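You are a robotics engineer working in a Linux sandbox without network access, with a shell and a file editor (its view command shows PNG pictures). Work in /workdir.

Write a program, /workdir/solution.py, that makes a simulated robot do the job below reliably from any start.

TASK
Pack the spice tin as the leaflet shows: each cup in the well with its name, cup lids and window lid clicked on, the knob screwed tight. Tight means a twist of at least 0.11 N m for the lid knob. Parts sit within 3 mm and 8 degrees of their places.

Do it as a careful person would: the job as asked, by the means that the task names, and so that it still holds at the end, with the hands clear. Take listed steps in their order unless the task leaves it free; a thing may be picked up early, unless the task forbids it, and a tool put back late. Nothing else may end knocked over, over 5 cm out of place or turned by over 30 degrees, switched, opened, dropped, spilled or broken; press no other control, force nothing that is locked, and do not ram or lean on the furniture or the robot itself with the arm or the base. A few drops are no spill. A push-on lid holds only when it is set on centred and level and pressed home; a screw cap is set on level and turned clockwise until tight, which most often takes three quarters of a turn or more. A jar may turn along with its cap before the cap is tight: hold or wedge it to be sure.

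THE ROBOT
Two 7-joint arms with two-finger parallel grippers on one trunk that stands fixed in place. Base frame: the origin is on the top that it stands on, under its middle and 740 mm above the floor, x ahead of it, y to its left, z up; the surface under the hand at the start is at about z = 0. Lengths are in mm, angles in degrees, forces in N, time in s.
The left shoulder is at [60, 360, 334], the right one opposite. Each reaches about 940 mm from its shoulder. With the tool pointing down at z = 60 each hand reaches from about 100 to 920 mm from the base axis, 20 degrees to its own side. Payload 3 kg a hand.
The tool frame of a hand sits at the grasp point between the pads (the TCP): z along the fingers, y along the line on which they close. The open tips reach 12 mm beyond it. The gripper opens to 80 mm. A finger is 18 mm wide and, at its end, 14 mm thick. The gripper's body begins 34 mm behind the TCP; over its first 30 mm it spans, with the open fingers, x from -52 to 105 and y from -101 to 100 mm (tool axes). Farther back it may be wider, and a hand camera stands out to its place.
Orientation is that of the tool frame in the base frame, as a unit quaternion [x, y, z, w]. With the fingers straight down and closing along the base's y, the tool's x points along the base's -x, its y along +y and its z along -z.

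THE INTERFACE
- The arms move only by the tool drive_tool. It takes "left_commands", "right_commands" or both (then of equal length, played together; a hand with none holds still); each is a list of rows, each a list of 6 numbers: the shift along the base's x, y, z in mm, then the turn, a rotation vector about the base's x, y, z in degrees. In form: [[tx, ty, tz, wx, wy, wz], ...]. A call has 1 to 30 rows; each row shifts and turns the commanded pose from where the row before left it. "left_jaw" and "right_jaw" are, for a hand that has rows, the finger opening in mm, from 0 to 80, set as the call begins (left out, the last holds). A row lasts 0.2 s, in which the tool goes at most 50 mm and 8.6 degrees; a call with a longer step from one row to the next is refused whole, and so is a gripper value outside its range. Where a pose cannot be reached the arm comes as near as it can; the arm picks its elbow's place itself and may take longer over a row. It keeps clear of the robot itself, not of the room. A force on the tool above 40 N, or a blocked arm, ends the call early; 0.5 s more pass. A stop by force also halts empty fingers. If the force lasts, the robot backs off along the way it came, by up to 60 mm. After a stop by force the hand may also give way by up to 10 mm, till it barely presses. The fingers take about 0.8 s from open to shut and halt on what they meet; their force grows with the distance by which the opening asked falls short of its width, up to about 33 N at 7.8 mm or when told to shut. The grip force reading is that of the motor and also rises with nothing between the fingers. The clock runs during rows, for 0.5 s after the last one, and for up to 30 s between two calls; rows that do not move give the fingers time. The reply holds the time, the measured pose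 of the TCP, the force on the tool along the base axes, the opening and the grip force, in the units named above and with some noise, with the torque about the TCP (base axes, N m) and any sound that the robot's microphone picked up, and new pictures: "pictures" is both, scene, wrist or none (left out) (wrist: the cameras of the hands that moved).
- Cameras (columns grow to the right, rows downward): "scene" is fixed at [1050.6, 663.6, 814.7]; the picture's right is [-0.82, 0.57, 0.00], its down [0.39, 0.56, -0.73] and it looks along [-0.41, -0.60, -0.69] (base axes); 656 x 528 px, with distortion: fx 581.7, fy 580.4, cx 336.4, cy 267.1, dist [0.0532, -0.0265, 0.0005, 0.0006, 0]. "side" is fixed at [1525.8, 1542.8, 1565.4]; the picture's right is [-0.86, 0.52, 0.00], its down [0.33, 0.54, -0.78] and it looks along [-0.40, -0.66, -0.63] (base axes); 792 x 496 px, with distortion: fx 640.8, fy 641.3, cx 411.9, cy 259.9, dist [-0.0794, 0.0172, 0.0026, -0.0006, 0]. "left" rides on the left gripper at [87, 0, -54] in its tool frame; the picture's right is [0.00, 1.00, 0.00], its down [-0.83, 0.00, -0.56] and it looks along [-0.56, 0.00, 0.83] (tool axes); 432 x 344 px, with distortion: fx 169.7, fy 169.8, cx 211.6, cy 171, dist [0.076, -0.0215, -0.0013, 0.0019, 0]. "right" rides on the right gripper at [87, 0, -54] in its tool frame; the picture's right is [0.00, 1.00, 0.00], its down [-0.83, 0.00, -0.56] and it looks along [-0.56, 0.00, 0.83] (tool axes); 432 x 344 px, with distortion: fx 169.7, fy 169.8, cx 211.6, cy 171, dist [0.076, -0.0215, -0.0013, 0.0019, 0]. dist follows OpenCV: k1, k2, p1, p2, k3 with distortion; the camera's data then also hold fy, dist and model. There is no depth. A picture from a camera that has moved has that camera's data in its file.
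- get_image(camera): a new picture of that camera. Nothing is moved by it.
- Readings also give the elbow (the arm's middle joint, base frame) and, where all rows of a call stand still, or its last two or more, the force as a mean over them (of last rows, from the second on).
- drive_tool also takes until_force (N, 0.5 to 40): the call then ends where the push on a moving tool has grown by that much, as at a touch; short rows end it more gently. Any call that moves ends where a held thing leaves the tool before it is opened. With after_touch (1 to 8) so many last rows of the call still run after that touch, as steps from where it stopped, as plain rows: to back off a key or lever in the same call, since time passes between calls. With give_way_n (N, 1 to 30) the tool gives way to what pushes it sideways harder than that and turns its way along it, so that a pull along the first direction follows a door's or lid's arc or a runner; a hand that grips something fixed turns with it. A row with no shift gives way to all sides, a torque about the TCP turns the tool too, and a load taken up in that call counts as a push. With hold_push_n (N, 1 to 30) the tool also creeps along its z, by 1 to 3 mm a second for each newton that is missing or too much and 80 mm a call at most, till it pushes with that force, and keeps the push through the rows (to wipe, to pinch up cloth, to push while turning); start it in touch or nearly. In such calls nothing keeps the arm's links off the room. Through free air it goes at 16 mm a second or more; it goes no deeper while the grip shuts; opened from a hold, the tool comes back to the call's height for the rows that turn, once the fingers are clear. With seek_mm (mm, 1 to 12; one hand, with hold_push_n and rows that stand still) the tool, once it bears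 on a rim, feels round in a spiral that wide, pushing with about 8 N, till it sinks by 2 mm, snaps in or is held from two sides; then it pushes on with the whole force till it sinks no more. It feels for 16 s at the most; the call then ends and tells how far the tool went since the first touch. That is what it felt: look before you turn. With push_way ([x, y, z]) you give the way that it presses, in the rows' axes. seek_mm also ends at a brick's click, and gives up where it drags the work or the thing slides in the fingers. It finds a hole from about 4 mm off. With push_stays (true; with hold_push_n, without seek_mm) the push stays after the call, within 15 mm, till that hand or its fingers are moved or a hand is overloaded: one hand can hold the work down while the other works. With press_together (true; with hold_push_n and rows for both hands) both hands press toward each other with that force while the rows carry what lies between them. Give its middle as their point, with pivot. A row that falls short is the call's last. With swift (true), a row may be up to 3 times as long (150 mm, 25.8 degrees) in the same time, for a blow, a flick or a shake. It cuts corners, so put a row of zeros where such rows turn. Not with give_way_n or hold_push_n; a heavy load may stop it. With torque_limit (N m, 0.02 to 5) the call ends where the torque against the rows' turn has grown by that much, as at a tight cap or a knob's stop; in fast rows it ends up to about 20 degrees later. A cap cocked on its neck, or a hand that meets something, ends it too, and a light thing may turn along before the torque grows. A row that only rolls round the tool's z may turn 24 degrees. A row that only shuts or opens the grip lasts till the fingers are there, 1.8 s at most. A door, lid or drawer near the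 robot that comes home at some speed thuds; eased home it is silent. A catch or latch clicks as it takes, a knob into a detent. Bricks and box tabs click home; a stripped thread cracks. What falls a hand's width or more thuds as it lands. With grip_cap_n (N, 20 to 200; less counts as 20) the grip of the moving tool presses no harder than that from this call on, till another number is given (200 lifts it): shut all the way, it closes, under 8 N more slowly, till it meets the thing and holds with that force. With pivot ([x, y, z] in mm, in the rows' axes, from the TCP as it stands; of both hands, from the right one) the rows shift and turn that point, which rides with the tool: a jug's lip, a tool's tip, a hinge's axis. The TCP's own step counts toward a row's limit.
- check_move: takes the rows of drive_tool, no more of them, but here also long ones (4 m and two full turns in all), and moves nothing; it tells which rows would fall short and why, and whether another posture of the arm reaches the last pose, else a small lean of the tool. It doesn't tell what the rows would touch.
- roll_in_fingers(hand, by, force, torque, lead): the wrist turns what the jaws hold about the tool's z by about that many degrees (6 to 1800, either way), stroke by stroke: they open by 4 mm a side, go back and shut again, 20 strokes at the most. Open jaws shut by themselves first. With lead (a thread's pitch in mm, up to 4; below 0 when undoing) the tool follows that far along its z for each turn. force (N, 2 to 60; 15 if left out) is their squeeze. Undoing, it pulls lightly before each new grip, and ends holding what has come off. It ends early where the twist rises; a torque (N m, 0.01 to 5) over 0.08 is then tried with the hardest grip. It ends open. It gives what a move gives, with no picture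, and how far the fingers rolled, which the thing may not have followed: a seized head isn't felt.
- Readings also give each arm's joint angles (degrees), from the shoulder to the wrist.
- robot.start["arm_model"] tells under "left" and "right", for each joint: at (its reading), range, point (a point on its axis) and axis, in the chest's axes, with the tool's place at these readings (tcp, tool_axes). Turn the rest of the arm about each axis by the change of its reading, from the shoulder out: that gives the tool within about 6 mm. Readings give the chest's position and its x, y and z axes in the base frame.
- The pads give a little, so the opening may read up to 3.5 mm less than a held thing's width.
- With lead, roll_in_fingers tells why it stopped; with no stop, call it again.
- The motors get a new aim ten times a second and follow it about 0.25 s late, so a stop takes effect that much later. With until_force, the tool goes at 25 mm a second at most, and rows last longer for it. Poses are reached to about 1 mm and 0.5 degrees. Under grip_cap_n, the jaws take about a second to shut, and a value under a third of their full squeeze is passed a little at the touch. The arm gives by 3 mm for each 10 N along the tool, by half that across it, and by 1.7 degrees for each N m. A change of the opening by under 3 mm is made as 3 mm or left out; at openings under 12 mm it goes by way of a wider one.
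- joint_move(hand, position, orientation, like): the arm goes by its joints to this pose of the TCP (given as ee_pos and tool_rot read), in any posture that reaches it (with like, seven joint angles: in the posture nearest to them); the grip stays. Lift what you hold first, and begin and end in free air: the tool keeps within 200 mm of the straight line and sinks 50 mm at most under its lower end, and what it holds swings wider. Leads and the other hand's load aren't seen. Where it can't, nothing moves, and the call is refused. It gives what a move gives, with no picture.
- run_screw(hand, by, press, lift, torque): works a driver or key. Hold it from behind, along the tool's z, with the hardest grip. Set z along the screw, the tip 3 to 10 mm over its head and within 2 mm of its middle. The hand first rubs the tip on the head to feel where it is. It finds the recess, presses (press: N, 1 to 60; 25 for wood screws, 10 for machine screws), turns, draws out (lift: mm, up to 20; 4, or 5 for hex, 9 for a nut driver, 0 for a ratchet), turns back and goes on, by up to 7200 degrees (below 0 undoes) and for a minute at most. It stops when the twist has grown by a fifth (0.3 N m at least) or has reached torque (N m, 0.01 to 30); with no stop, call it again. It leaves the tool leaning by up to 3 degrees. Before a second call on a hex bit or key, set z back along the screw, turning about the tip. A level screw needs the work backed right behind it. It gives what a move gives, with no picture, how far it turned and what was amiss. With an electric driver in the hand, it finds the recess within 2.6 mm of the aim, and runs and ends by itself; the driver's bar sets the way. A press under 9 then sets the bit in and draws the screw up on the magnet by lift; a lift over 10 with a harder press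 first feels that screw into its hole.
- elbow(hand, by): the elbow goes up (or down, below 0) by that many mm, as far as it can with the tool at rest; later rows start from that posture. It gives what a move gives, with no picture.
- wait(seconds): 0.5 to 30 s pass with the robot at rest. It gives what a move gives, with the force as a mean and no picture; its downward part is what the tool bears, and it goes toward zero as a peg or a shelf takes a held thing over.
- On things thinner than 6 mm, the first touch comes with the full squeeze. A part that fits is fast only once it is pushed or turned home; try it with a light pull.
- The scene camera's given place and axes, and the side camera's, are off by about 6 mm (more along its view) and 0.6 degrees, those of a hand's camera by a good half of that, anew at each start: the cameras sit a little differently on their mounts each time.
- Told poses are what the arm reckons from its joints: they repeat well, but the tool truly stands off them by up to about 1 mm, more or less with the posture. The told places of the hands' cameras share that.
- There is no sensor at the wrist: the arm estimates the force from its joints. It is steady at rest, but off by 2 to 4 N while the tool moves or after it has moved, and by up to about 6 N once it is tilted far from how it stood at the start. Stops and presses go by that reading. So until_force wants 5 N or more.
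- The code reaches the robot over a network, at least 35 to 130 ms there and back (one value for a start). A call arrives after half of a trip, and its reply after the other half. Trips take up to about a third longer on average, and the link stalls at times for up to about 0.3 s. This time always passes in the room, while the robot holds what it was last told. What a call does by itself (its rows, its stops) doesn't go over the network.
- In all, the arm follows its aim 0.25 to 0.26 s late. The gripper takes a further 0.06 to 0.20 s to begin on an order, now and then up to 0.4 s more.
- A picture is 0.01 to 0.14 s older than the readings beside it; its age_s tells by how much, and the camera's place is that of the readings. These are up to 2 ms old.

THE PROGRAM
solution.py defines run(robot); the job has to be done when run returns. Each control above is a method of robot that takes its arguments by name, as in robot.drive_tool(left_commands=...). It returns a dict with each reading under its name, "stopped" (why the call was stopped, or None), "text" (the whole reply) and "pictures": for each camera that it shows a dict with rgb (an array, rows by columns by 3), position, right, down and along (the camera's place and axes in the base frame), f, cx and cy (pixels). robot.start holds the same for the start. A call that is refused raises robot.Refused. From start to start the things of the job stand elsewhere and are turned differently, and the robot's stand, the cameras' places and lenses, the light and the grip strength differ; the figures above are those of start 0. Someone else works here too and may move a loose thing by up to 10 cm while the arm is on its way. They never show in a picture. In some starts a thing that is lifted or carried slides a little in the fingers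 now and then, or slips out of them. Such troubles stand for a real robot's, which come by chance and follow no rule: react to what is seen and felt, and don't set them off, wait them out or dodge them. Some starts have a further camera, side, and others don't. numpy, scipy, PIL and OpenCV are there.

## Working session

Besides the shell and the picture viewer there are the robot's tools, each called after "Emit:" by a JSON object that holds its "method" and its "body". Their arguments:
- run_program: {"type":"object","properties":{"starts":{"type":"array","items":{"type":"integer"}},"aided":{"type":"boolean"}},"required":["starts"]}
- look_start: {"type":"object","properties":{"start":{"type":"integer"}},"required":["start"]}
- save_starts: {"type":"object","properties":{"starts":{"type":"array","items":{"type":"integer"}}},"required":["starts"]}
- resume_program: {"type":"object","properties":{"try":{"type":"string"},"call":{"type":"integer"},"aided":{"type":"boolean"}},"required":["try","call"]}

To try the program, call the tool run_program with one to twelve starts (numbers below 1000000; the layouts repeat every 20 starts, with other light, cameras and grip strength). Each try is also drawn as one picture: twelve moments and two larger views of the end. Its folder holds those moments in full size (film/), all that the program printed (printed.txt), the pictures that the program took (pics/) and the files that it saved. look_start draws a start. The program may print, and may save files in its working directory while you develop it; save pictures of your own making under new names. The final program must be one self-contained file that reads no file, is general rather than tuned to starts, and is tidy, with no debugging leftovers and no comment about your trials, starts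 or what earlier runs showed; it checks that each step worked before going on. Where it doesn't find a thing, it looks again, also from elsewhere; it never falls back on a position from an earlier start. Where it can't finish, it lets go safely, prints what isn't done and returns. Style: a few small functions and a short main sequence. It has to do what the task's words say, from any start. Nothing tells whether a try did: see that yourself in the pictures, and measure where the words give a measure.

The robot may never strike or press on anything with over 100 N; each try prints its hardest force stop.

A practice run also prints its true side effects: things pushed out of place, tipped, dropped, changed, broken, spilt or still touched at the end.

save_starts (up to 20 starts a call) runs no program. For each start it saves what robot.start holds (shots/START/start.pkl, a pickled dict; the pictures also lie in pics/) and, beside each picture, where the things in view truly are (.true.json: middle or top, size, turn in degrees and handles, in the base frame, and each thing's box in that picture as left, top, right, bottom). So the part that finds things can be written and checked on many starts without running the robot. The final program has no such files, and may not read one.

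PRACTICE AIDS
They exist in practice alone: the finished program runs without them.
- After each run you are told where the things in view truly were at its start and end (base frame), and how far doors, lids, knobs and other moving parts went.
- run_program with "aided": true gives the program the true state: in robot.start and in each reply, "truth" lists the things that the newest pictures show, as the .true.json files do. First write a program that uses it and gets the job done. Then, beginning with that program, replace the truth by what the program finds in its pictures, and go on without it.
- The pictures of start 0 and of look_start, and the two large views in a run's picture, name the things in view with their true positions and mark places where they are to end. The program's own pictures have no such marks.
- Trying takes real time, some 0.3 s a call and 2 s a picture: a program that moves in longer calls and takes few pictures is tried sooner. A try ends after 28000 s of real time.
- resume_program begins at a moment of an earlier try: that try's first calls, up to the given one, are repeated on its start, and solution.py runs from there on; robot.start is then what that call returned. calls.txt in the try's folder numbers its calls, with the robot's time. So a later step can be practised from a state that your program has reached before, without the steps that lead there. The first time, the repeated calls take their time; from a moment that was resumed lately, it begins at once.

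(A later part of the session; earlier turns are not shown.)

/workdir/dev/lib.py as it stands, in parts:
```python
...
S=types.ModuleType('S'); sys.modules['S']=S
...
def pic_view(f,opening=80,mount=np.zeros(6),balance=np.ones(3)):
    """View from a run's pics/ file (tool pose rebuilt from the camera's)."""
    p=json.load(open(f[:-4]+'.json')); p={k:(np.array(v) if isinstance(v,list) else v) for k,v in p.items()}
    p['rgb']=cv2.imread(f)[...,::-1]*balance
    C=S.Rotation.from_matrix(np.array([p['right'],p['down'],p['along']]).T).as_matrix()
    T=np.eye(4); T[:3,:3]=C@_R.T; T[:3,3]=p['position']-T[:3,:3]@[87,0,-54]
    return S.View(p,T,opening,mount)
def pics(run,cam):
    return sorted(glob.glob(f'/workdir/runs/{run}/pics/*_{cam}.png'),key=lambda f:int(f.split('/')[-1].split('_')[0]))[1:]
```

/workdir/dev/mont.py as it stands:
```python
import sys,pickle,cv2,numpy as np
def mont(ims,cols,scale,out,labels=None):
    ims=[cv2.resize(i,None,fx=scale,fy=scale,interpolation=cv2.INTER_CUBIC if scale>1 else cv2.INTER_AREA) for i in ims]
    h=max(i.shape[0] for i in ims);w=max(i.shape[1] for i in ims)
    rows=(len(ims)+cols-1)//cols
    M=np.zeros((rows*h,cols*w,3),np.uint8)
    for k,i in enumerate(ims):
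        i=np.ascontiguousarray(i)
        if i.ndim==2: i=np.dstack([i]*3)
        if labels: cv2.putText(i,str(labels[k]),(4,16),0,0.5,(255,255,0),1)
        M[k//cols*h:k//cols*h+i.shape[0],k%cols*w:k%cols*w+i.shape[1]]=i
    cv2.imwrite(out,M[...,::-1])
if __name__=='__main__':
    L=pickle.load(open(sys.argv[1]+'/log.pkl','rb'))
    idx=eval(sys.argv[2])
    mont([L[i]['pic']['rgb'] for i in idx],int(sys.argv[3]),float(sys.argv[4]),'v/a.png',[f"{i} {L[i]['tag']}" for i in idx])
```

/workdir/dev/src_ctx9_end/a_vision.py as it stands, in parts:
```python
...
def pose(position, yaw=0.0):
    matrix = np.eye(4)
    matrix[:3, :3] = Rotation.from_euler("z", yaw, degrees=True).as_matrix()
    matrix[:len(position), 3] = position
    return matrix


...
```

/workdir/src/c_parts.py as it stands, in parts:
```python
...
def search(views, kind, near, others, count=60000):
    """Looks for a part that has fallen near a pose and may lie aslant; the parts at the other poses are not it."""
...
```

Emit:
{"method": "run_program", "body": {"starts": [99,1048,1001,1075,1021,1096,1065,1059,1088,1086,1087,1050]}}

```text
start 99: the program ran to its end; ended at 1176 s after 664 calls; force stops 0; side effects: none; picture: runs/059_start99/film.png
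truly, at the start (base frame, mm): spice tin middle [506.0, -41.0, 41.0], turned 96.0 degrees; turmeric cup middle [733.0, -280.0, 18.0], turned 91.0 degrees; chilli cup middle [598.0, -491.0, 18.0], turned -24.0 degrees; mint cup middle [722.0, -209.0, 18.0], turned 88.0 degrees; cumin cup middle [702.0, -3.0, 18.0], turned 143.0 degrees; salt cup middle [703.0, -90.0, 18.0], turned 87.0 degrees; mustard cup middle [718.0, -394.0, 18.0], turned -11.0 degrees; rock salt cup middle [382.0, -543.0, 18.0], turned 94.0 degrees; inner lid middle [520.0, -285.0, 10.0], turned 90.0 degrees; spice scoop middle [629.0, -418.0, 7.0], turned 4.0 degrees; spice scoop middle [644.0, 87.0, 7.0], turned 90.0 degrees; cup lid middle [622.0, 379.0, 10.0], turned -114.0 degrees; cup lid middle [696.0, 95.0, 10.0], turned 93.0 degrees; cup lid middle [681.0, 186.0, 10.0], turned -178.0 degrees; cup lid middle [339.0, 267.0, 10.0], turned 96.0 degrees; cup lid middle [740.0, 387.0, 10.0], turned -167.0 degrees
truly, at the end (base frame, mm): spice tin middle [506.0, -42.0, 41.0], turned 96.0 degrees; turmeric cup middle [507.0, -43.0, 22.0], turned 8.0 degrees; chilli cup middle [500.0, 23.0, 22.0], turned 64.0 degrees; mint cup middle [445.0, -16.0, 22.0], turned -147.0 degrees; cumin cup middle [453.0, -83.0, 22.0], turned 29.0 degrees; salt cup middle [513.0, -109.0, 22.0], turned 151.0 degrees; mustard cup middle [568.0, -70.0, 22.0], turned -55.0 degrees; rock salt cup middle [560.0, -4.0, 22.0], turned 139.0 degrees; inner lid middle [506.0, -43.0, 68.0], turned 97.0 degrees; spice scoop middle [459.0, -50.0, 69.0], turned 96.0 degrees; spice scoop middle [554.0, -38.0, 69.0], turned 96.0 degrees; cup lid middle [453.0, -83.0, 44.0], turned 122.0 degrees; cup lid middle [507.0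, -43.0, 44.0], turned 110.0 degrees; cup lid middle [500.0, 23.0, 44.0], turned 127.0 degrees; cup lid middle [445.0, -16.0, 44.0], turned -107.0 degrees; cup lid middle [568.0, -70.0, 44.0], turned -172.0 degrees
The tin is packed and the knob is tight.
[664 p114 1176s] END 19

start 1048: the program ran to its end; ended at 1125 s after 625 calls; force stops 0; side effects: none; picture: runs/059_start1048/film.png
truly, at the start (base frame, mm): spice tin middle [515.0, -191.0, 41.0], turned 90.0 degrees; turmeric cup middle [662.0, -454.0, 18.0], turned 8.0 degrees; chilli cup middle [699.0, -550.0, 18.0], turned 123.0 degrees; mint cup middle [726.0, -366.0, 18.0], turned 77.0 degrees; cumin cup middle [670.0, -217.0, 18.0], turned 81.0 degrees; salt cup middle [756.0, -209.0, 18.0], turned 134.0 degrees; mustard cup middle [603.0, -630.0, 18.0], turned -96.0 degrees; rock salt cup middle [714.0, -675.0, 18.0], turned 49.0 degrees; inner lid middle [456.0, -446.0, 10.0], turned -3.0 degrees; spice scoop middle [661.0, -343.0, 7.0], turned 105.0 degrees; spice scoop middle [649.0, -60.0, 7.0], turned 82.0 degrees; cup lid middle [731.0, -100.0, 10.0], turned 91.0 degrees; cup lid middle [714.0, -28.0, 10.0], turned 93.0 degrees; cup lid middle [733.0, 61.0, 10.0], turned -1.0 degrees; cup lid middle [715.0, 164.0, 10.0], turned -67.0 degrees; cup lid middle [712.0, 249.0, 10.0], turned -28.0 degrees
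truly, at the end (base frame, mm): spice tin middle [515.0, -192.0, 41.0], turned 90.0 degrees; turmeric cup middle [516.0, -191.0, 22.0], turned -32.0 degrees; chilli cup middle [515.0, -124.0, 22.0], turned -157.0 degrees; mint cup middle [456.0, -158.0, 22.0], turned -152.0 degrees; cumin cup middle [457.0, -226.0, 22.0], turned -90.0 degrees; salt cup middle [514.0, -259.0, 22.0], turned 14.0 degrees; mustard cup middle [572.0, -226.0, 22.0], turned -115.0 degrees; rock salt cup middle [573.0, -159.0, 22.0], turned 79.0 degrees; inner lid middle [515.0, -192.0, 68.0], turned -90.0 degrees; spice scoop middle [467.0, -193.0, 69.0], turned 91.0 degrees; spice scoop middle [563.0, -193.0, 69.0], turned 90.0 degrees; cup lid middle [516.0, -191.0, 44.0], turned 12.0 degrees; cup lid middle [515.0, -124.0, 44.0], turned 143.0 degrees; cup lid middle [457.0, -226.0, 44.0], turned -102.0 degrees; cup lid middle [456.0, -158.0, 44.0], turned 113.0 degrees; cup lid middle [573.0, -159.0, 44.0], turned 33.0 degrees
[609 p110 978s] AGAIN knob
The tin is packed and the knob is tight.
[625 p111 1125s] END 19

start 1001: the program ran to its end; ended at 1205 s after 667 calls; force stops 0; side effects: none; picture: runs/059_start1001/film.png
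truly, at the start (base frame, mm): spice tin middle [498.0, -91.0, 41.0], turned 95.0 degrees; turmeric cup middle [724.0, -506.0, 18.0], turned -24.0 degrees; chilli cup middle [642.0, -492.0, 18.0], turned 92.0 degrees; mint cup middle [675.0, -361.0, 18.0], turned -120.0 degrees; cumin cup middle [670.0, -151.0, 18.0], turned 90.0 degrees; salt cup middle [682.0, -241.0, 18.0], turned -152.0 degrees; mustard cup middle [670.0, -588.0, 18.0], turned 178.0 degrees; rock salt cup middle [505.0, -557.0, 18.0], turned 26.0 degrees; inner lid middle [520.0, -335.0, 10.0], turned 90.0 degrees; spice scoop middle [754.0, -350.0, 7.0], turned 75.0 degrees; spice scoop middle [672.0, -3.0, 7.0], turned 99.0 degrees; cup lid middle [741.0, -37.0, 10.0], turned -29.0 degrees; cup lid middle [718.0, 91.0, 10.0], turned 88.0 degrees; cup lid middle [677.0, 212.0, 10.0], turned 80.0 degrees; cup lid middle [548.0, 414.0, 10.0], turned 44.0 degrees; cup lid middle [711.0, 382.0, 10.0], turned 133.0 degrees
truly, at the end (base frame, mm): spice tin middle [497.0, -92.0, 41.0], turned 95.0 degrees; turmeric cup middle [497.0, -93.0, 22.0], turned -61.0 degrees; chilli cup middle [492.0, -27.0, 22.0], turned 176.0 degrees; mint cup middle [436.0, -64.0, 22.0], turned 15.0 degrees; cumin cup middle [442.0, -128.0, 22.0], turned 174.0 degrees; salt cup middle [503.0, -158.0, 22.0], turned -90.0 degrees; mustard cup middle [557.0, -121.0, 22.0], turned 152.0 degrees; rock salt cup middle [553.0, -54.0, 22.0], turned 61.0 degrees; inner lid middle [497.0, -92.0, 68.0], turned 95.0 degrees; spice scoop middle [449.0, -96.0, 69.0], turned 95.0 degrees; spice scoop middle [544.0, -88.0, 69.0], turned 95.0 degrees; cup lid middle [497.0, -93.0, 44.0], turned -105.0 degrees; cup lid middle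 [436.0, -64.0, 44.0], turned -78.0 degrees; cup lid middle [492.0, -27.0, 44.0], turned 24.0 degrees; cup lid middle [557.0, -121.0, 44.0], turned 38.0 degrees; cup lid middle [553.0, -54.0, 44.0], turned -174.0 degrees
The tin is packed and the knob is tight.
[667 p118 1204s] END 19

start 1075: the program ran to its end; ended at 1223 s after 658 calls; force stops 0; side effects: none; picture: runs/059_start1075/film.png
truly, at the start (base frame, mm): spice tin middle [504.0, -101.0, 41.0], turned 93.0 degrees; turmeric cup middle [703.0, -330.0, 18.0], turned 88.0 degrees; chilli cup middle [676.0, -526.0, 18.0], turned -30.0 degrees; mint cup middle [712.0, -248.0, 18.0], turned 96.0 degrees; cumin cup middle [726.0, -87.0, 18.0], turned -157.0 degrees; salt cup middle [711.0, -173.0, 18.0], turned 89.0 degrees; mustard cup middle [696.0, -417.0, 18.0], turned -169.0 degrees; rock salt cup middle [540.0, -533.0, 18.0], turned -99.0 degrees; inner lid middle [497.0, -375.0, 10.0], turned 2.0 degrees; spice scoop middle [655.0, -202.0, 7.0], turned 95.0 degrees; spice scoop middle [664.0, 23.0, 7.0], turned 94.0 degrees; cup lid middle [729.0, -5.0, 10.0], turned 82.0 degrees; cup lid middle [695.0, 140.0, 10.0], turned -112.0 degrees; cup lid middle [698.0, 242.0, 10.0], turned 41.0 degrees; cup lid middle [728.0, 332.0, 10.0], turned -82.0 degrees; cup lid middle [647.0, 456.0, 10.0], turned 165.0 degrees
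truly, at the end (base frame, mm): spice tin middle [504.0, -101.0, 41.0], turned 93.0 degrees; turmeric cup middle [505.0, -102.0, 22.0], turned 30.0 degrees; chilli cup middle [500.0, -37.0, 22.0], turned 53.0 degrees; mint cup middle [444.0, -71.0, 22.0], turned -162.0 degrees; cumin cup middle [448.0, -137.0, 22.0], turned 40.0 degrees; salt cup middle [507.0, -169.0, 22.0], turned 149.0 degrees; mustard cup middle [563.0, -133.0, 22.0], turned 143.0 degrees; rock salt cup middle [561.0, -65.0, 22.0], turned -67.0 degrees; inner lid middle [504.0, -101.0, 68.0], turned 93.0 degrees; spice scoop middle [552.0, -99.0, 69.0], turned 93.0 degrees; spice scoop middle [455.0, -105.0, 69.0], turned 93.0 degrees; cup lid middle [505.0, -102.0, 44.0], turned 3.0 degrees; cup lid middle [500.0, -37.0, 44.0], turned -159.0 degrees; cup lid middle [444.0, -71.0, 44.0], turned -137.0 degrees; cup lid middle [507.0, -169.0, 44.0], turned -151.0 degrees; cup lid middle [561.0, -65.0, 44.0], turned 149.0 degrees
The tin is packed and the knob is tight.
[658 p122 1223s] END 19

start 1021: the program ran to its end; ended at 1255 s after 663 calls; force stops 0; side effects: none; picture: runs/059_start1021/film.png
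truly, at the start (base frame, mm): spice tin middle [498.0, -91.0, 41.0], turned 95.0 degrees; turmeric cup middle [724.0, -506.0, 18.0], turned -24.0 degrees; chilli cup middle [642.0, -492.0, 18.0], turned 92.0 degrees; mint cup middle [675.0, -361.0, 18.0], turned -120.0 degrees; cumin cup middle [670.0, -151.0, 18.0], turned 90.0 degrees; salt cup middle [682.0, -241.0, 18.0], turned -152.0 degrees; mustard cup middle [670.0, -588.0, 18.0], turned 178.0 degrees; rock salt cup middle [505.0, -557.0, 18.0], turned 26.0 degrees; inner lid middle [520.0, -335.0, 10.0], turned 90.0 degrees; spice scoop middle [754.0, -350.0, 7.0], turned 75.0 degrees; spice scoop middle [672.0, -3.0, 7.0], turned 99.0 degrees; cup lid middle [741.0, -37.0, 10.0], turned -29.0 degrees; cup lid middle [718.0, 91.0, 10.0], turned 88.0 degrees; cup lid middle [677.0, 212.0, 10.0], turned 80.0 degrees; cup lid middle [548.0, 414.0, 10.0], turned 44.0 degrees; cup lid middle [711.0, 382.0, 10.0], turned 133.0 degrees
truly, at the end (base frame, mm): spice tin middle [498.0, -91.0, 41.0], turned 95.0 degrees; turmeric cup middle [498.0, -92.0, 22.0], turned -60.0 degrees; chilli cup middle [491.0, -26.0, 22.0], turned 150.0 degrees; mint cup middle [437.0, -63.0, 22.0], turned 10.0 degrees; cumin cup middle [443.0, -129.0, 22.0], turned 160.0 degrees; salt cup middle [503.0, -158.0, 22.0], turned -94.0 degrees; mustard cup middle [558.0, -120.0, 22.0], turned 150.0 degrees; rock salt cup middle [553.0, -53.0, 22.0], turned 60.0 degrees; inner lid middle [499.0, -92.0, 68.0], turned 94.0 degrees; spice scoop middle [451.0, -96.0, 69.0], turned 94.0 degrees; spice scoop middle [547.0, -89.0, 69.0], turned 94.0 degrees; cup lid middle [498.0, -92.0, 44.0], turned -105.0 degrees; cup lid middle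 [437.0, -63.0, 44.0], turned -78.0 degrees; cup lid middle [443.0, -129.0, 44.0], turned -27.0 degrees; cup lid middle [503.0, -158.0, 44.0], turned -23.0 degrees; cup lid middle [553.0, -53.0, 44.0], turned -143.0 degrees
[150 p43 280s] SLIP cumin [ 669.9 -150.8   86. ] 
Looking round, as the cup has gone astray.
[154 p44 288s] FELL [] tin [498.  -91.7]
[452 p84 757s] SLIP cup lid [646.6 128.   68.8] snap
Looking round, as the cup lid has gone astray.
[455 p85 762s] FELL [] tin [497.9 -91. ]
The tin is packed and the knob is tight.
[663 p123 1255s] END 19

start 1096: the program ran to its end; ended at 1626 s after 866 calls; force stops 0; side effects: none; picture: runs/059_start1096/film.png
truly, at the start (base frame, mm): spice tin middle [520.0, -90.0, 41.0], turned 90.0 degrees; turmeric cup middle [741.0, -335.0, 18.0], turned -51.0 degrees; chilli cup middle [596.0, -609.0, 18.0], turned -16.0 degrees; mint cup middle [705.0, -254.0, 18.0], turned 88.0 degrees; cumin cup middle [707.0, -87.0, 18.0], turned 45.0 degrees; salt cup middle [720.0, -179.0, 18.0], turned 105.0 degrees; mustard cup middle [681.0, -428.0, 18.0], turned -49.0 degrees; rock salt cup middle [558.0, -503.0, 18.0], turned 68.0 degrees; inner lid middle [520.0, -335.0, 10.0], turned 90.0 degrees; spice scoop middle [649.0, -250.0, 7.0], turned 93.0 degrees; spice scoop middle [733.0, 362.0, 7.0], turned 114.0 degrees; cup lid middle [702.0, 5.0, 10.0], turned 91.0 degrees; cup lid middle [678.0, 79.0, 10.0], turned 17.0 degrees; cup lid middle [726.0, 154.0, 10.0], turned 89.0 degrees; cup lid middle [689.0, 242.0, 10.0], turned 147.0 degrees; cup lid middle [666.0, 363.0, 10.0], turned 90.0 degrees
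truly, at the end (base frame, mm): spice tin middle [518.0, -90.0, 41.0], turned 89.0 degrees; turmeric cup middle [519.0, -91.0, 22.0], turned -11.0 degrees; chilli cup middle [519.0, -24.0, 22.0], turned 73.0 degrees; mint cup middle [460.0, -57.0, 22.0], turned -155.0 degrees; cumin cup middle [459.0, -122.0, 22.0], turned 102.0 degrees; salt cup middle [518.0, -157.0, 22.0], turned 166.0 degrees; mustard cup middle [575.0, -124.0, 22.0], turned -90.0 degrees; rock salt cup middle [576.0, -58.0, 22.0], turned 86.0 degrees; inner lid middle [518.0, -91.0, 68.0], turned 90.0 degrees; spice scoop middle [568.0, -92.0, 69.0], turned 88.0 degrees; spice scoop middle [469.0, -91.0, 69.0], turned 90.0 degrees; cup lid middle [519.0, -91.0, 44.0], turned 52.0 degrees; cup lid middle [519.0, -24.0, 44.0], turned 122.0 degrees; cup lid middle [460.0, -57.0, 44.0], turned -79.0 degrees; cup lid middle [459.0, -122.0, 44.0], turned 23.0 degrees; cup lid middle [576.0, -58.0, 44.0], turned 140.0 degrees
[181 p45 311s] AGAIN salt
[191 p46 326s] AGAIN salt
[199 p47 337s] AGAIN salt
[398 p74 629s] SLIP cup lid [301.6 309.2  70.1] snap
Looking round, as the cup lid has gone astray.
[401 p75 633s] FELL [] tin [517.4 -90.4]
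[403 p76 638s] FELL [] tin [517.4 -90.4]
[457 p83 721s] SLIP cup lid [440.4 331.1  68.5] snap
Looking round, as the cup lid has gone astray.
[460 p84 725s] FELL [] tin [517.6 -90.4]
Looking round, as the scoop has gone astray.
[597 p108 938s] FELL [] tin [518.9 -90.3]
[597 p108 938s] FOUND [567.3 -95.1  65.3] tilt 4 0.64
[615 p110 1002s] FELL [] tin [517.6 -89.9]
[623 p114 1020s] FELL [] tin [517.6 -89.9]
[623 p114 1020s] TIPPED [700.5  72.4   0. ] 4 (array([700.5,  71.4,   6.5]), array([0., 0., 1.])) 0.8
Looking round, as the scoop has gone astray.
[655 p122 1080s] FELL [] tin [519.  -90.3]
[655 p122 1080s] FOUND [567.1 -93.9  65.4] tilt 3 0.68
[674 p124 1147s] FELL [] tin [518.6 -89.2]
[682 p128 1165s] FELL [] tin [518.6 -89.2]
[682 p128 1165s] TIPPED [698.5  73.1   0. ] 4 (array([698.5,  72.1,   6.5]), array([0., 0., 1.])) 0.79
[705 p131 1209s] AGAIN first scoop
[715 p132 1224s] AGAIN first scoop
[722 p133 1234s] AGAIN first scoop
[732 p134 1249s] AGAIN first scoop
Looking round, as the scoop has gone astray.
[756 p140 1283s] FELL [] tin [518.6 -90.7]
[756 p140 1283s] FOUND [569.  -92.5  63.2] tilt 1 0.65
The tin is packed and the knob is tight.
[866 p158 1626s] END 19

start 1065: the program ran to its end; ended at 1202 s after 654 calls; force stops 0; side effects: none; picture: runs/059_start1065/film.png
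truly, at the start (base frame, mm): spice tin middle [508.0, -34.0, 41.0], turned 83.0 degrees; turmeric cup middle [703.0, -418.0, 18.0], turned -137.0 degrees; chilli cup middle [578.0, -597.0, 18.0], turned -128.0 degrees; mint cup middle [680.0, -282.0, 18.0], turned 77.0 degrees; cumin cup middle [707.0, -55.0, 18.0], turned 96.0 degrees; salt cup middle [716.0, -141.0, 18.0], turned 101.0 degrees; mustard cup middle [541.0, -442.0, 18.0], turned -169.0 degrees; rock salt cup middle [365.0, -453.0, 18.0], turned 70.0 degrees; inner lid middle [520.0, -285.0, 10.0], turned 90.0 degrees; spice scoop middle [657.0, -194.0, 7.0], turned 90.0 degrees; spice scoop middle [652.0, 62.0, 7.0], turned 99.0 degrees; cup lid middle [728.0, 35.0, 10.0], turned 36.0 degrees; cup lid middle [688.0, 173.0, 10.0], turned 97.0 degrees; cup lid middle [688.0, 261.0, 10.0], turned -125.0 degrees; cup lid middle [692.0, 498.0, 10.0], turned 104.0 degrees; cup lid middle [658.0, 399.0, 10.0], turned -40.0 degrees
truly, at the end (base frame, mm): spice tin middle [508.0, -34.0, 41.0], turned 83.0 degrees; turmeric cup middle [509.0, -34.0, 22.0], turned -122.0 degrees; chilli cup middle [516.0, 33.0, 22.0], turned 26.0 degrees; mint cup middle [454.0, 6.0, 22.0], turned -173.0 degrees; cumin cup middle [447.0, -60.0, 22.0], turned 159.0 degrees; salt cup middle [500.0, -100.0, 22.0], turned 143.0 degrees; mustard cup middle [561.0, -74.0, 22.0], turned 144.0 degrees; rock salt cup middle [570.0, -8.0, 22.0], turned 84.0 degrees; inner lid middle [509.0, -34.0, 68.0], turned 83.0 degrees; spice scoop middle [556.0, -39.0, 69.0], turned 84.0 degrees; spice scoop middle [461.0, -29.0, 69.0], turned 84.0 degrees; cup lid middle [509.0, -34.0, 44.0], turned 100.0 degrees; cup lid middle [500.0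, -100.0, 44.0], turned 39.0 degrees; cup lid middle [561.0, -74.0, 44.0], turned -132.0 degrees; cup lid middle [570.0, -8.0, 44.0], turned 167.0 degrees; cup lid middle [454.0, 6.0, 44.0], turned 113.0 degrees
The tin is packed and the knob is tight.
[654 p113 1202s] END 19

start 1059: the program ran to its end; ended at 1154 s after 649 calls; force stops 0; side effects: none; picture: runs/059_start1059/film.png
truly, at the start (base frame, mm): spice tin middle [506.0, -41.0, 41.0], turned 96.0 degrees; turmeric cup middle [733.0, -280.0, 18.0], turned 91.0 degrees; chilli cup middle [598.0, -492.0, 18.0], turned -24.0 degrees; mint cup middle [722.0, -210.0, 18.0], turned 88.0 degrees; cumin cup middle [702.0, -4.0, 18.0], turned 143.0 degrees; salt cup middle [703.0, -91.0, 18.0], turned 87.0 degrees; mustard cup middle [717.0, -395.0, 18.0], turned -11.0 degrees; rock salt cup middle [382.0, -543.0, 18.0], turned 94.0 degrees; inner lid middle [520.0, -285.0, 10.0], turned 90.0 degrees; spice scoop middle [629.0, -418.0, 7.0], turned 4.0 degrees; spice scoop middle [644.0, 87.0, 7.0], turned 90.0 degrees; cup lid middle [622.0, 378.0, 10.0], turned -114.0 degrees; cup lid middle [696.0, 94.0, 10.0], turned 93.0 degrees; cup lid middle [681.0, 186.0, 10.0], turned -178.0 degrees; cup lid middle [339.0, 267.0, 10.0], turned 96.0 degrees; cup lid middle [740.0, 387.0, 10.0], turned -167.0 degrees
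truly, at the end (base frame, mm): spice tin middle [505.0, -41.0, 41.0], turned 96.0 degrees; turmeric cup middle [506.0, -42.0, 22.0], turned 38.0 degrees; chilli cup middle [499.0, 24.0, 22.0], turned 62.0 degrees; mint cup middle [444.0, -15.0, 22.0], turned -146.0 degrees; cumin cup middle [452.0, -80.0, 22.0], turned 29.0 degrees; salt cup middle [513.0, -108.0, 22.0], turned 152.0 degrees; mustard cup middle [567.0, -69.0, 22.0], turned -55.0 degrees; rock salt cup middle [560.0, -2.0, 22.0], turned 141.0 degrees; inner lid middle [507.0, -41.0, 68.0], turned 96.0 degrees; spice scoop middle [459.0, -47.0, 69.0], turned 97.0 degrees; spice scoop middle [554.0, -36.0, 69.0], turned 97.0 degrees; cup lid middle [452.0, -80.0, 44.0], turned 122.0 degrees; cup lid middle [506.0, -42.0, 44.0], turned 110.0 degrees; cup lid middle [499.0, 24.0, 44.0], turned 128.0 degrees; cup lid middle [444.0, -15.0, 44.0], turned -108.0 degrees; cup lid middle [567.0, -69.0, 44.0], turned -172.0 degrees
The tin is packed and the knob is tight.
[649 p117 1154s] END 19

start 1088: the program did not end by itself; ended at 829 s after 519 calls; force stops 0; side effects: none; picture: runs/059_start1088/film.png
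truly, at the start (base frame, mm): spice tin middle [515.0, -191.0, 41.0], turned 90.0 degrees; turmeric cup middle [662.0, -454.0, 18.0], turned 8.0 degrees; chilli cup middle [699.0, -550.0, 18.0], turned 123.0 degrees; mint cup middle [726.0, -366.0, 18.0], turned 77.0 degrees; cumin cup middle [670.0, -217.0, 18.0], turned 81.0 degrees; salt cup middle [756.0, -209.0, 18.0], turned 134.0 degrees; mustard cup middle [603.0, -630.0, 18.0], turned -96.0 degrees; rock salt cup middle [714.0, -675.0, 18.0], turned 49.0 degrees; inner lid middle [456.0, -446.0, 10.0], turned -3.0 degrees; spice scoop middle [661.0, -343.0, 7.0], turned 105.0 degrees; spice scoop middle [649.0, -60.0, 7.0], turned 82.0 degrees; cup lid middle [731.0, -100.0, 10.0], turned 91.0 degrees; cup lid middle [714.0, -28.0, 10.0], turned 93.0 degrees; cup lid middle [733.0, 61.0, 10.0], turned -1.0 degrees; cup lid middle [715.0, 164.0, 10.0], turned -67.0 degrees; cup lid middle [712.0, 249.0, 10.0], turned -28.0 degrees
truly, at the end (base frame, mm): spice tin middle [515.0, -191.0, 41.0], turned 90.0 degrees; turmeric cup middle [516.0, -192.0, 22.0], turned -31.0 degrees; chilli cup middle [516.0, -125.0, 22.0], turned -157.0 degrees; mint cup middle [457.0, -158.0, 22.0], turned -153.0 degrees; cumin cup middle [458.0, -225.0, 22.0], turned -90.0 degrees; salt cup middle [515.0, -258.0, 22.0], turned 14.0 degrees; mustard cup middle [573.0, -224.0, 22.0], turned -117.0 degrees; rock salt cup middle [573.0, -158.0, 22.0], turned 79.0 degrees; inner lid middle [515.0, -191.0, 68.0], turned -89.0 degrees; spice scoop middle [661.0, -343.0, 7.0], turned 105.0 degrees; spice scoop middle [563.0, -191.0, 69.0], turned 91.0 degrees; cup lid middle [516.0, -192.0, 44.0], turned 12.0 degrees; cup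 lid middle [516.0, -125.0, 44.0], turned 142.0 degrees; cup lid middle [573.0, -224.0, 44.0], turned 19.0 degrees; cup lid middle [458.0, -225.0, 44.0], turned -178.0 degrees; cup lid middle [515.0, -258.0, 44.0], turned -89.0 degrees
Looking round, as the scoop has gone astray.
[519 p97 829s] FELL [] tin [ 514.3 -191.1]

start 1086: the program ran to its end; ended at 1244 s after 684 calls; force stops 0; side effects: none; picture: runs/059_start1086/film.png
truly, at the start (base frame, mm): spice tin middle [506.0, -83.0, 41.0], turned 86.0 degrees; turmeric cup middle [688.0, -380.0, 18.0], turned 64.0 degrees; chilli cup middle [682.0, -596.0, 18.0], turned -18.0 degrees; mint cup middle [732.0, -282.0, 18.0], turned 92.0 degrees; cumin cup middle [703.0, -99.0, 18.0], turned 166.0 degrees; salt cup middle [699.0, -175.0, 18.0], turned 90.0 degrees; mustard cup middle [727.0, -487.0, 18.0], turned -175.0 degrees; rock salt cup middle [462.0, -515.0, 18.0], turned -115.0 degrees; inner lid middle [509.0, -351.0, 10.0], turned 92.0 degrees; spice scoop middle [660.0, -261.0, 7.0], turned 75.0 degrees; spice scoop middle [651.0, 28.0, 7.0], turned 91.0 degrees; cup lid middle [714.0, -8.0, 10.0], turned 119.0 degrees; cup lid middle [725.0, 86.0, 10.0], turned -50.0 degrees; cup lid middle [674.0, 170.0, 10.0], turned 88.0 degrees; cup lid middle [709.0, 252.0, 10.0], turned 80.0 degrees; cup lid middle [573.0, 413.0, 10.0], turned -69.0 degrees
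truly, at the end (base frame, mm): spice tin middle [506.0, -84.0, 41.0], turned 86.0 degrees; turmeric cup middle [507.0, -83.0, 22.0], turned 70.0 degrees; chilli cup middle [511.0, -17.0, 22.0], turned 68.0 degrees; mint cup middle [451.0, -46.0, 22.0], turned -143.0 degrees; cumin cup middle [445.0, -113.0, 22.0], turned -28.0 degrees; salt cup middle [501.0, -151.0, 22.0], turned 154.0 degrees; mustard cup middle [561.0, -122.0, 22.0], turned 140.0 degrees; rock salt cup middle [567.0, -55.0, 22.0], turned -89.0 degrees; inner lid middle [507.0, -83.0, 68.0], turned 85.0 degrees; spice scoop middle [459.0, -81.0, 69.0], turned 85.0 degrees; spice scoop middle [555.0, -87.0, 69.0], turned 86.0 degrees; cup lid middle [567.0, -55.0, 44.0], turned 175.0 degrees; cup lid middle [507.0, -83.0, 44.0], turned 14.0 degrees; cup lid middle [511.0, -17.0, 44.0], turned -171.0 degrees; cup lid middle [451.0, -46.0, 44.0], turned -104.0 degrees; cup lid middle [561.0, -122.0, 44.0], turned -84.0 degrees
[609 p118 976s] ASIDE window lid
The tin is packed and the knob is tight.
[684 p129 1244s] END 19

start 1087: the program ran to its end; ended at 1103 s after 609 calls; force stops 0; side effects: none; picture: runs/059_start1087/film.png
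truly, at the start (base frame, mm): spice tin middle [500.0, -81.0, 41.0], turned 93.0 degrees; turmeric cup middle [721.0, -406.0, 18.0], turned 6.0 degrees; chilli cup middle [396.0, -501.0, 18.0], turned 175.0 degrees; mint cup middle [692.0, -528.0, 18.0], turned -7.0 degrees; cumin cup middle [663.0, -53.0, 18.0], turned 58.0 degrees; salt cup middle [664.0, -154.0, 18.0], turned -101.0 degrees; mustard cup middle [538.0, -483.0, 18.0], turned 149.0 degrees; rock salt cup middle [620.0, -612.0, 18.0], turned -75.0 degrees; inner lid middle [510.0, -317.0, 10.0], turned 93.0 degrees; spice scoop middle [736.0, -52.0, 7.0], turned 106.0 degrees; spice scoop middle [652.0, 52.0, 7.0], turned 89.0 degrees; cup lid middle [737.0, 239.0, 10.0], turned 19.0 degrees; cup lid middle [709.0, 49.0, 10.0], turned 170.0 degrees; cup lid middle [712.0, 130.0, 10.0], turned 174.0 degrees; cup lid middle [427.0, 322.0, 10.0], turned 106.0 degrees; cup lid middle [523.0, 405.0, 10.0], turned -53.0 degrees
truly, at the end (base frame, mm): spice tin middle [500.0, -82.0, 41.0], turned 93.0 degrees; turmeric cup middle [501.0, -83.0, 22.0], turned -31.0 degrees; chilli cup middle [495.0, -16.0, 22.0], turned -102.0 degrees; mint cup middle [440.0, -51.0, 22.0], turned 135.0 degrees; cumin cup middle [444.0, -119.0, 22.0], turned -129.0 degrees; salt cup middle [503.0, -149.0, 22.0], turned -142.0 degrees; mustard cup middle [559.0, -112.0, 22.0], turned 112.0 degrees; rock salt cup middle [556.0, -45.0, 22.0], turned -43.0 degrees; inner lid middle [501.0, -82.0, 68.0], turned 94.0 degrees; spice scoop middle [453.0, -85.0, 69.0], turned 94.0 degrees; spice scoop middle [549.0, -79.0, 69.0], turned 94.0 degrees; cup lid middle [440.0, -51.0, 44.0], turned -159.0 degrees; cup lid middle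 [501.0, -83.0, 44.0], turned -178.0 degrees; cup lid middle [495.0, -16.0, 44.0], turned 126.0 degrees; cup lid middle [444.0, -119.0, 44.0], turned -23.0 degrees; cup lid middle [559.0, -112.0, 44.0], turned -59.0 degrees
The tin is packed and the knob is tight.
[609 p109 1103s] END 19

start 1050: the program ran to its end; ended at 1294 s after 732 calls; force stops 0; side effects: none; picture: runs/059_start1050/film.png
truly, at the start (base frame, mm): spice tin middle [503.0, -88.0, 41.0], turned 86.0 degrees; turmeric cup middle [717.0, -480.0, 18.0], turned -173.0 degrees; chilli cup middle [630.0, -483.0, 18.0], turned 174.0 degrees; mint cup middle [695.0, -270.0, 18.0], turned 79.0 degrees; cumin cup middle [725.0, -75.0, 18.0], turned 90.0 degrees; salt cup middle [723.0, -191.0, 18.0], turned 82.0 degrees; mustard cup middle [648.0, -355.0, 18.0], turned -20.0 degrees; rock salt cup middle [516.0, -561.0, 18.0], turned -76.0 degrees; inner lid middle [479.0, -346.0, 10.0], turned 92.0 degrees; spice scoop middle [658.0, -134.0, 7.0], turned 75.0 degrees; spice scoop middle [657.0, 18.0, 7.0], turned 82.0 degrees; cup lid middle [727.0, 42.0, 10.0], turned 79.0 degrees; cup lid middle [718.0, 134.0, 10.0], turned 111.0 degrees; cup lid middle [693.0, 233.0, 10.0], turned 109.0 degrees; cup lid middle [696.0, 360.0, 10.0], turned -118.0 degrees; cup lid middle [531.0, 411.0, 10.0], turned 113.0 degrees
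truly, at the end (base frame, mm): spice tin middle [503.0, -89.0, 41.0], turned 86.0 degrees; turmeric cup middle [504.0, -88.0, 22.0], turned -160.0 degrees; chilli cup middle [507.0, -21.0, 22.0], turned -89.0 degrees; mint cup middle [447.0, -52.0, 22.0], turned -164.0 degrees; cumin cup middle [443.0, -117.0, 22.0], turned -118.0 degrees; salt cup middle [498.0, -154.0, 22.0], turned 126.0 degrees; mustard cup middle [559.0, -125.0, 22.0], turned -74.0 degrees; rock salt cup middle [564.0, -60.0, 22.0], turned -50.0 degrees; inner lid middle [503.0, -89.0, 68.0], turned 87.0 degrees; spice scoop middle [551.0, -91.0, 69.0], turned 87.0 degrees; spice scoop middle [455.0, -88.0, 69.0], turned 88.0 degrees; cup lid middle [504.0, -88.0, 44.0], turned 166.0 degrees; cup lid middle [507.0, -21.0, 44.0], turned -148.0 degrees; cup lid middle [443.0, -117.0, 44.0], turned -17.0 degrees; cup lid middle [498.0, -154.0, 44.0], turned 168.0 degrees; cup lid middle [559.0, -125.0, 44.0], turned 100.0 degrees
Looking round, as the scoop has gone astray.
[570 p103 888s] FELL [] tin [503.1 -89.4]
[570 p103 888s] FOUND [550.9 -94.3  65.1] tilt 3 0.74
[590 p105 948s] FELL [] tin [503.1 -88.5]
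[598 p109 964s] FELL [] tin [503.1 -88.5]
[598 p109 964s] TIPPED [699.6 132.    0. ] 4 (array([700.6, 131. ,   6.5]), array([0., 0., 1.])) 0.74
The tin is packed and the knob is tight.
[732 p132 1294s] END 19
```

```bash
cd /workdir && ls -la runs/059_start1088; cat runs/059_start1088/printed.txt; tail -5 runs/059_start1088/calls.txt; tail -14 runs/059_start1088/trace.txt; free -m; dmesg 2>/dev/null | tail -5
```

```text
total 1276
drwxr-xr-x   4 agent agent    4096 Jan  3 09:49 .
drwxr-xr-x 132 agent agent    4096 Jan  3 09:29 ..
-rw-r--r--   1 agent agent   11649 Jan  1  1970 calls.txt
drwxr-xr-x   2 agent agent    4096 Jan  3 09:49 film
-rw-r--r--   1 agent agent 1151443 Jan  1  1970 film.png
drwxr-xr-x   2 agent agent   12288 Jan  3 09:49 pics
-rw-r--r--   1 agent agent      88 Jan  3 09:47 printed.txt
-rw-r--r--   1 agent agent   92669 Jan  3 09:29 solution.py
-rw-r--r--   1 agent agent   14015 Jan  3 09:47 trace.txt
Looking round, as the scoop has gone astray.
[519 p97 829s] FELL [] tin [ 514.3 -191.1]
515 822.5 s get_image
516 825.7 s drive_tool
517 825.8 s get_image
518 829.0 s drive_tool
519 829.1 s get_image
[486 p89 778s]   inspect inner lid [-0.1 -0.5  0.3] rise 0.7 turn 0.6 0.77
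[489 p90 786s]  fetch first scoop left yaw -98 plain True [649.2 -61. ] [(array([649.3, -60.5]), 0.83)]
[492 p91 791s]   second [0.3 0.2] 0.5 0.81
[497 p91 796s]   take scoop [650.2 -55.9  14.5] short -0.5 [650.2 -55.3  14. ]
[498 p91 798s]   width 11.0
[501 p92 803s]   hold [-0.7 -0.   0.2] tilt 0.2 0.67
[501 p92 803s]   track [ 514.3 -191.1] 90.5 0.7 first 0.7 0.0
[501 p92 803s]   base inner lid [ 0. -0.] [-0.  -0.5] 0.76
[504 p92 808s]   entry [0.2 0.1 9. ]
[505 p92 811s]   set [ 562.2 -185.4   75.8] gap 0.4 [ 562.5 -185.6   76.2] 2.3 
[511 p94 818s]   inspect first scoop [1.2 1.2 2.6] rise 3.4 turn -1.3 0.67
[513 p94 821s]    elbow 0.36 0.28 [-0.1 -0.1  0. ] 
[519 p97 829s] FELL [] tin [ 514.3 -191.1]
[519 p97 829s]   track [ 514.7 -191. ] 90.4 0.72 first 0.72 0.0
               total        used        free      shared  buff/cache   available
Mem:            3984         352        3472          13         389        3631
Swap:              0           0           0
```

```bash
cd /workdir && grep -n "calibrated\|glint" runs/059_start1088/trace.txt; ls -la --time-style=full-iso runs/059_start*/trace.txt runs/059_start*/log.pkl | awk '{print $5,$7,$9}'; cat > dev/mem.py <<'E'
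from lib import *
import resource,tracemalloc
fs=pics('059_start1088','left')[-3:]
vs=[pic_view(f) for f in fs]
print('before',resource.getrusage(0).ru_maxrss/1e3)
t=time.process_time()
w,q=S.search(vs,S.SCOOP,S.pose([562,-191,62],90),[S.pose([661,-343,0])])
print(w[:3,3],q,time.process_time()-t,'peak MB',resource.getrusage(0).ru_maxrss/1e3)
E
python3 dev/mem.py
```

```text
2:[16 p6 24s] calibrated [-0.6  2.4 -1.8 -0.2 -0.1 -0.1] 0.8152327221438646 5
3:[16 p6 24s] glint [0.5 0.8] 0.7339055793991416 balance [ 6.8  0.  -3. ]
5:[39 p17 77s] calibrated [ 0.7  2.2 -3.7 -0.1 -0.1 -0.1] 0.9082826392138512 5
6:[39 p17 77s] glint [0.5 0.9] 0.7253814147018031 balance [0.1 0.  1.5]
53247365 09:56:31.935232950 runs/059_start1001/log.pkl
17528 09:56:31.935232950 runs/059_start1001/trace.txt
55485488 09:57:52.891229314 runs/059_start1021/log.pkl
17531 09:57:52.891229314 runs/059_start1021/trace.txt
50116928 09:56:19.407233512 runs/059_start1048/log.pkl
17185 09:56:19.407233512 runs/059_start1048/trace.txt
59513302 09:58:50.723226717 runs/059_start1050/log.pkl
19039 09:58:50.723226717 runs/059_start1050/trace.txt
52800009 09:55:38.827235335 runs/059_start1059/log.pkl
16509 09:55:38.827235335 runs/059_start1059/trace.txt
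51010722 09:56:48.115232223 runs/059_start1065/log.pkl
16357 09:56:48.115232223 runs/059_start1065/trace.txt
55035625 09:57:38.575229957 runs/059_start1075/log.pkl
17488 09:57:38.575229957 runs/059_start1075/trace.txt
58170567 09:58:20.443228077 runs/059_start1086/log.pkl
18730 09:58:20.443228077 runs/059_start1086/trace.txt
49219992 09:54:36.411238138 runs/059_start1087/log.pkl
16362 09:54:36.411238138 runs/059_start1087/trace.txt
14015 09:47:06.383258348 runs/059_start1088/trace.txt
71154248 10:05:54.719207676 runs/059_start1096/log.pkl
23353 10:05:54.719207676 runs/059_start1096/trace.txt
51457636 09:56:40.047232585 runs/059_start99/log.pkl
17166 09:56:40.047232585 runs/059_start99/trace.txt
before 143.524
[ 564.07 -191.19   59.19] 0.674863387978142 30.821731661 peak MB 685.6
```

```bash
cd /workdir; for r in runs/059_start*; do echo $r; grep -B7 "inspect .* scoop" $r/trace.txt | grep "hold\|set \|inspect\|base" | sed 's/^\[[^]]*\]//' | sed 's/set \[[^]]*\]//; s/\(gap [-0-9.]*\).*/\1/' | paste - - - - | cut -c1-220; done
```

```text
runs/059_start1001
   hold [-0.  -0.   0.2] tilt 0.2 0.67	   base inner lid [-0.  0.] [ 0.1 -0.3] 0.89	    gap 0.5	   inspect first scoop [-0.5 -0.1  0.2] rise 0.4 turn -0.2 0.75
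   hold [-0.8 -0.1  0.2] tilt 0.1 0.67	   base inner lid [-0.   0.1] [ 0.  -0.3] 0.77	    gap 0.4	   inspect second scoop [-0.4  0.5  0.4] rise 0.7 turn 0.2 0.8
runs/059_start1021
   hold [-0.4 -0.   1. ] tilt 0.5 0.58	   base inner lid [0.1 0.2] [0.4 0.2] 0.7	    gap -0.5	   inspect first scoop [-0.3 -1.8  2.5] rise 3.0 turn -1.4 0.59
   hold [0.  0.  0.5] tilt 0.4 0.84	   base inner lid [ 0.  -0.1] [0.5 0.2] 0.77	    gap 0.5	   inspect second scoop [ 0.3 -0.1  0.2] rise 1.3 turn 0.1 0.62
runs/059_start1048
   hold [-0.3 -0.   0.2] tilt 0.3 0.71	   base inner lid [-0. -0.] [ 0.1 -0.6] 0.91	    gap 0.4	   inspect first scoop [0.9 0.2 0.8] rise 1.2 turn -0.7 0.74
   hold [-0.5  0.   0.6] tilt 0.6 0.77	   base inner lid [ 0.1 -0.1] [ 0.2 -0.5] 0.86	    gap 0.3	   inspect second scoop [ 0.3  1.1 -0.3] rise 0.8 turn 0.4 0.73
runs/059_start1050
   hold [ 3.   0.  -3.1] tilt 3.1 0.71	   base inner lid [0.1 0.3] [-0.1 -0.1] 0.56	    gap 0.3	   inspect first scoop [-0.  -2.2  3.1] rise 5.5 turn 0.1 0.76
   inspect first scoop [-0.1 -2.4  2.9] rise 5.2 turn 1.0 0.74	   hold [-0.9 -0.   0.4] tilt 0.6 0.66	   base inner lid [-0.1 -0. ] [-0.1 -0.2] 0.83	    gap -0.8
   inspect first scoop [ 0.1  1.1 -0.4] rise 1.4 turn -0.4 0.8	   hold [-0.7 -0.   0.5] tilt 0.5 0.53	   base inner lid [-0.  0.] [-0.1 -0.2] 0.75	    gap 0.6
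   inspect second scoop [ 0.8  0.6 -0.1] rise 0.9 turn 1.0 0.69			
runs/059_start1059
   hold [-0.1  0.  -0.1] tilt 0.2 0.67	   base inner lid [ 0. -0.] [1.4 0.4] 0.84	    gap 0.1	   inspect first scoop [0.2 0.5 0.7] rise 0.7 turn 0.8 0.7
   hold [-1.2 -0.   0.7] tilt 0.4 0.78	   base inner lid [0. 0.] [1.4 0.4] 0.84	    gap 0.7	   inspect second scoop [ 0.4  1.5 -0.3] rise 0.7 turn 0.2 0.79
runs/059_start1065
   hold [-1.  -0.1  0.7] tilt 0.3 0.73	   base inner lid [0.1 0.1] [0.5 0.1] 0.82	    gap 1.0	   inspect first scoop [0.4 1.1 0.5] rise 1.0 turn 1.2 0.8
   hold [ 0.3 -0.   0.3] tilt 0.5 0.74	   base inner lid [ 0. -0.] [0.5 0.1] 0.7	    gap 0.3	   inspect second scoop [-0.   1.2 -0.1] rise 1.2 turn -0.4 0.77
runs/059_start1075
   hold [-0.3 -0.   0.9] tilt 0.2 0.88	   base inner lid [0.  0.2] [-0.5  0.4] 0.86	    gap 0.3	   inspect first scoop [-0.3 -0.3  1.7] rise 2.4 turn -0.4 0.67
   hold [-0.5 -0.1  0.3] tilt 0.3 0.82	   base inner lid [ 0.1 -0.1] [-0.4  0.5] 0.79	    gap 0.1	   inspect second scoop [-0.7 -0.3  0.4] rise 0.7 turn 0.4 0.78
runs/059_start1086
   hold [-0.1 -0.1  1.3] tilt 0.3 0.76	   base inner lid [0.1 0.1] [0.4 0.3] 0.86	    gap 0.6	   inspect first scoop [-0.2  0.4  1.1] rise 1.7 turn -0.9 0.65
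   hold [-0.3 -0.1  0.7] tilt 0.5 0.6	   base inner lid [ 0.  -0.1] [0.5 0.4] 0.82	    gap -0.0	   inspect second scoop [ 0.7  0.1 -0.3] rise 0.8 turn -0.3 0.75
runs/059_start1087
   hold [-0.4  0.1  0.5] tilt 0.1 0.87	   base inner lid [-0. -0.] [ 0.9 -0.4] 0.92	    gap 0.3	   inspect first scoop [1.2 0.5 1.5] rise 1.7 turn -0.5 0.72
   hold [-1.7 -0.1  0.2] tilt 0.4 0.7	   base inner lid [ 0. -0.] [ 0.9 -0.3] 0.84	    gap 0.8	   inspect second scoop [0.3 1.5 0.1] rise 0.2 turn 0.2 0.76
runs/059_start1088
   hold [-0.7 -0.   0.2] tilt 0.2 0.67	   base inner lid [ 0. -0.] [-0.  -0.5] 0.76	    gap 0.4	   inspect first scoop [1.2 1.2 2.6] rise 3.4 turn -1.3 0.67
runs/059_start1096
   hold [-0.5 -0.1  0.5] tilt 1.2 0.55	   base inner lid [0.1 0.1] [ 0.1 -0.5] 0.45	    gap 2.2	   inspect first scoop [ 0.9 -0.9  3.3] rise 5.4 turn -0.0 0.72
   inspect first scoop [ 2.  -3.   3.2] rise 5.3 turn -3.3 0.64	   hold [-0.3 -0.1  0.5] tilt 0.8 0.68	   base inner lid [ 0.1 -0. ] [ 0.1 -0.5] 0.45	    gap 2.7
   inspect first scoop [ 0.6 -0.   3.4] rise 5.4 turn -0.4 0.68	   inspect first scoop [ 0.7 -3.7  3.2] rise 5.5 turn -5.3 0.68	    gap 6.5	   hold [ 0.7 -0.  -0.5] tilt 0.2 0.89
   base inner lid [0.1 0.2] [-0.2 -0.3] 0.44	    gap 1.2	   inspect first scoop [ 1.  -0.8  2.7] rise 3.4 turn -2.6 0.64	   inspect first scoop [ 2.4 -1.1  1.2] rise 1.5 turn -1.2 0.65
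   hold [-0.2 -0.  -0. ] tilt 0.5 0.74	   base inner lid [-0. -0.] [-0.2 -0.3] 0.83	    gap 0.1	   inspect second scoop [-0.7  0.7  1.4] rise 1.9 turn 0.6 0.78
runs/059_start99
   hold [-0.3 -0.   0.2] tilt 0.5 0.71	   base inner lid [-0.1  0.1] [-0.3 -0.1] 0.88	    gap 0.2	   inspect first scoop [ 1.3 -0.6 -1.3] rise 2.0 turn -0.6 0.73
   hold [-0.6 -0.1 -0.1] tilt 0.2 0.85	   base inner lid [-0.1  0.1] [-0.4 -0.2] 0.81	    gap -0.1	   inspect second scoop [ 1.2 -0.1 -0.4] rise 0.9 turn -1.1 0.83
```

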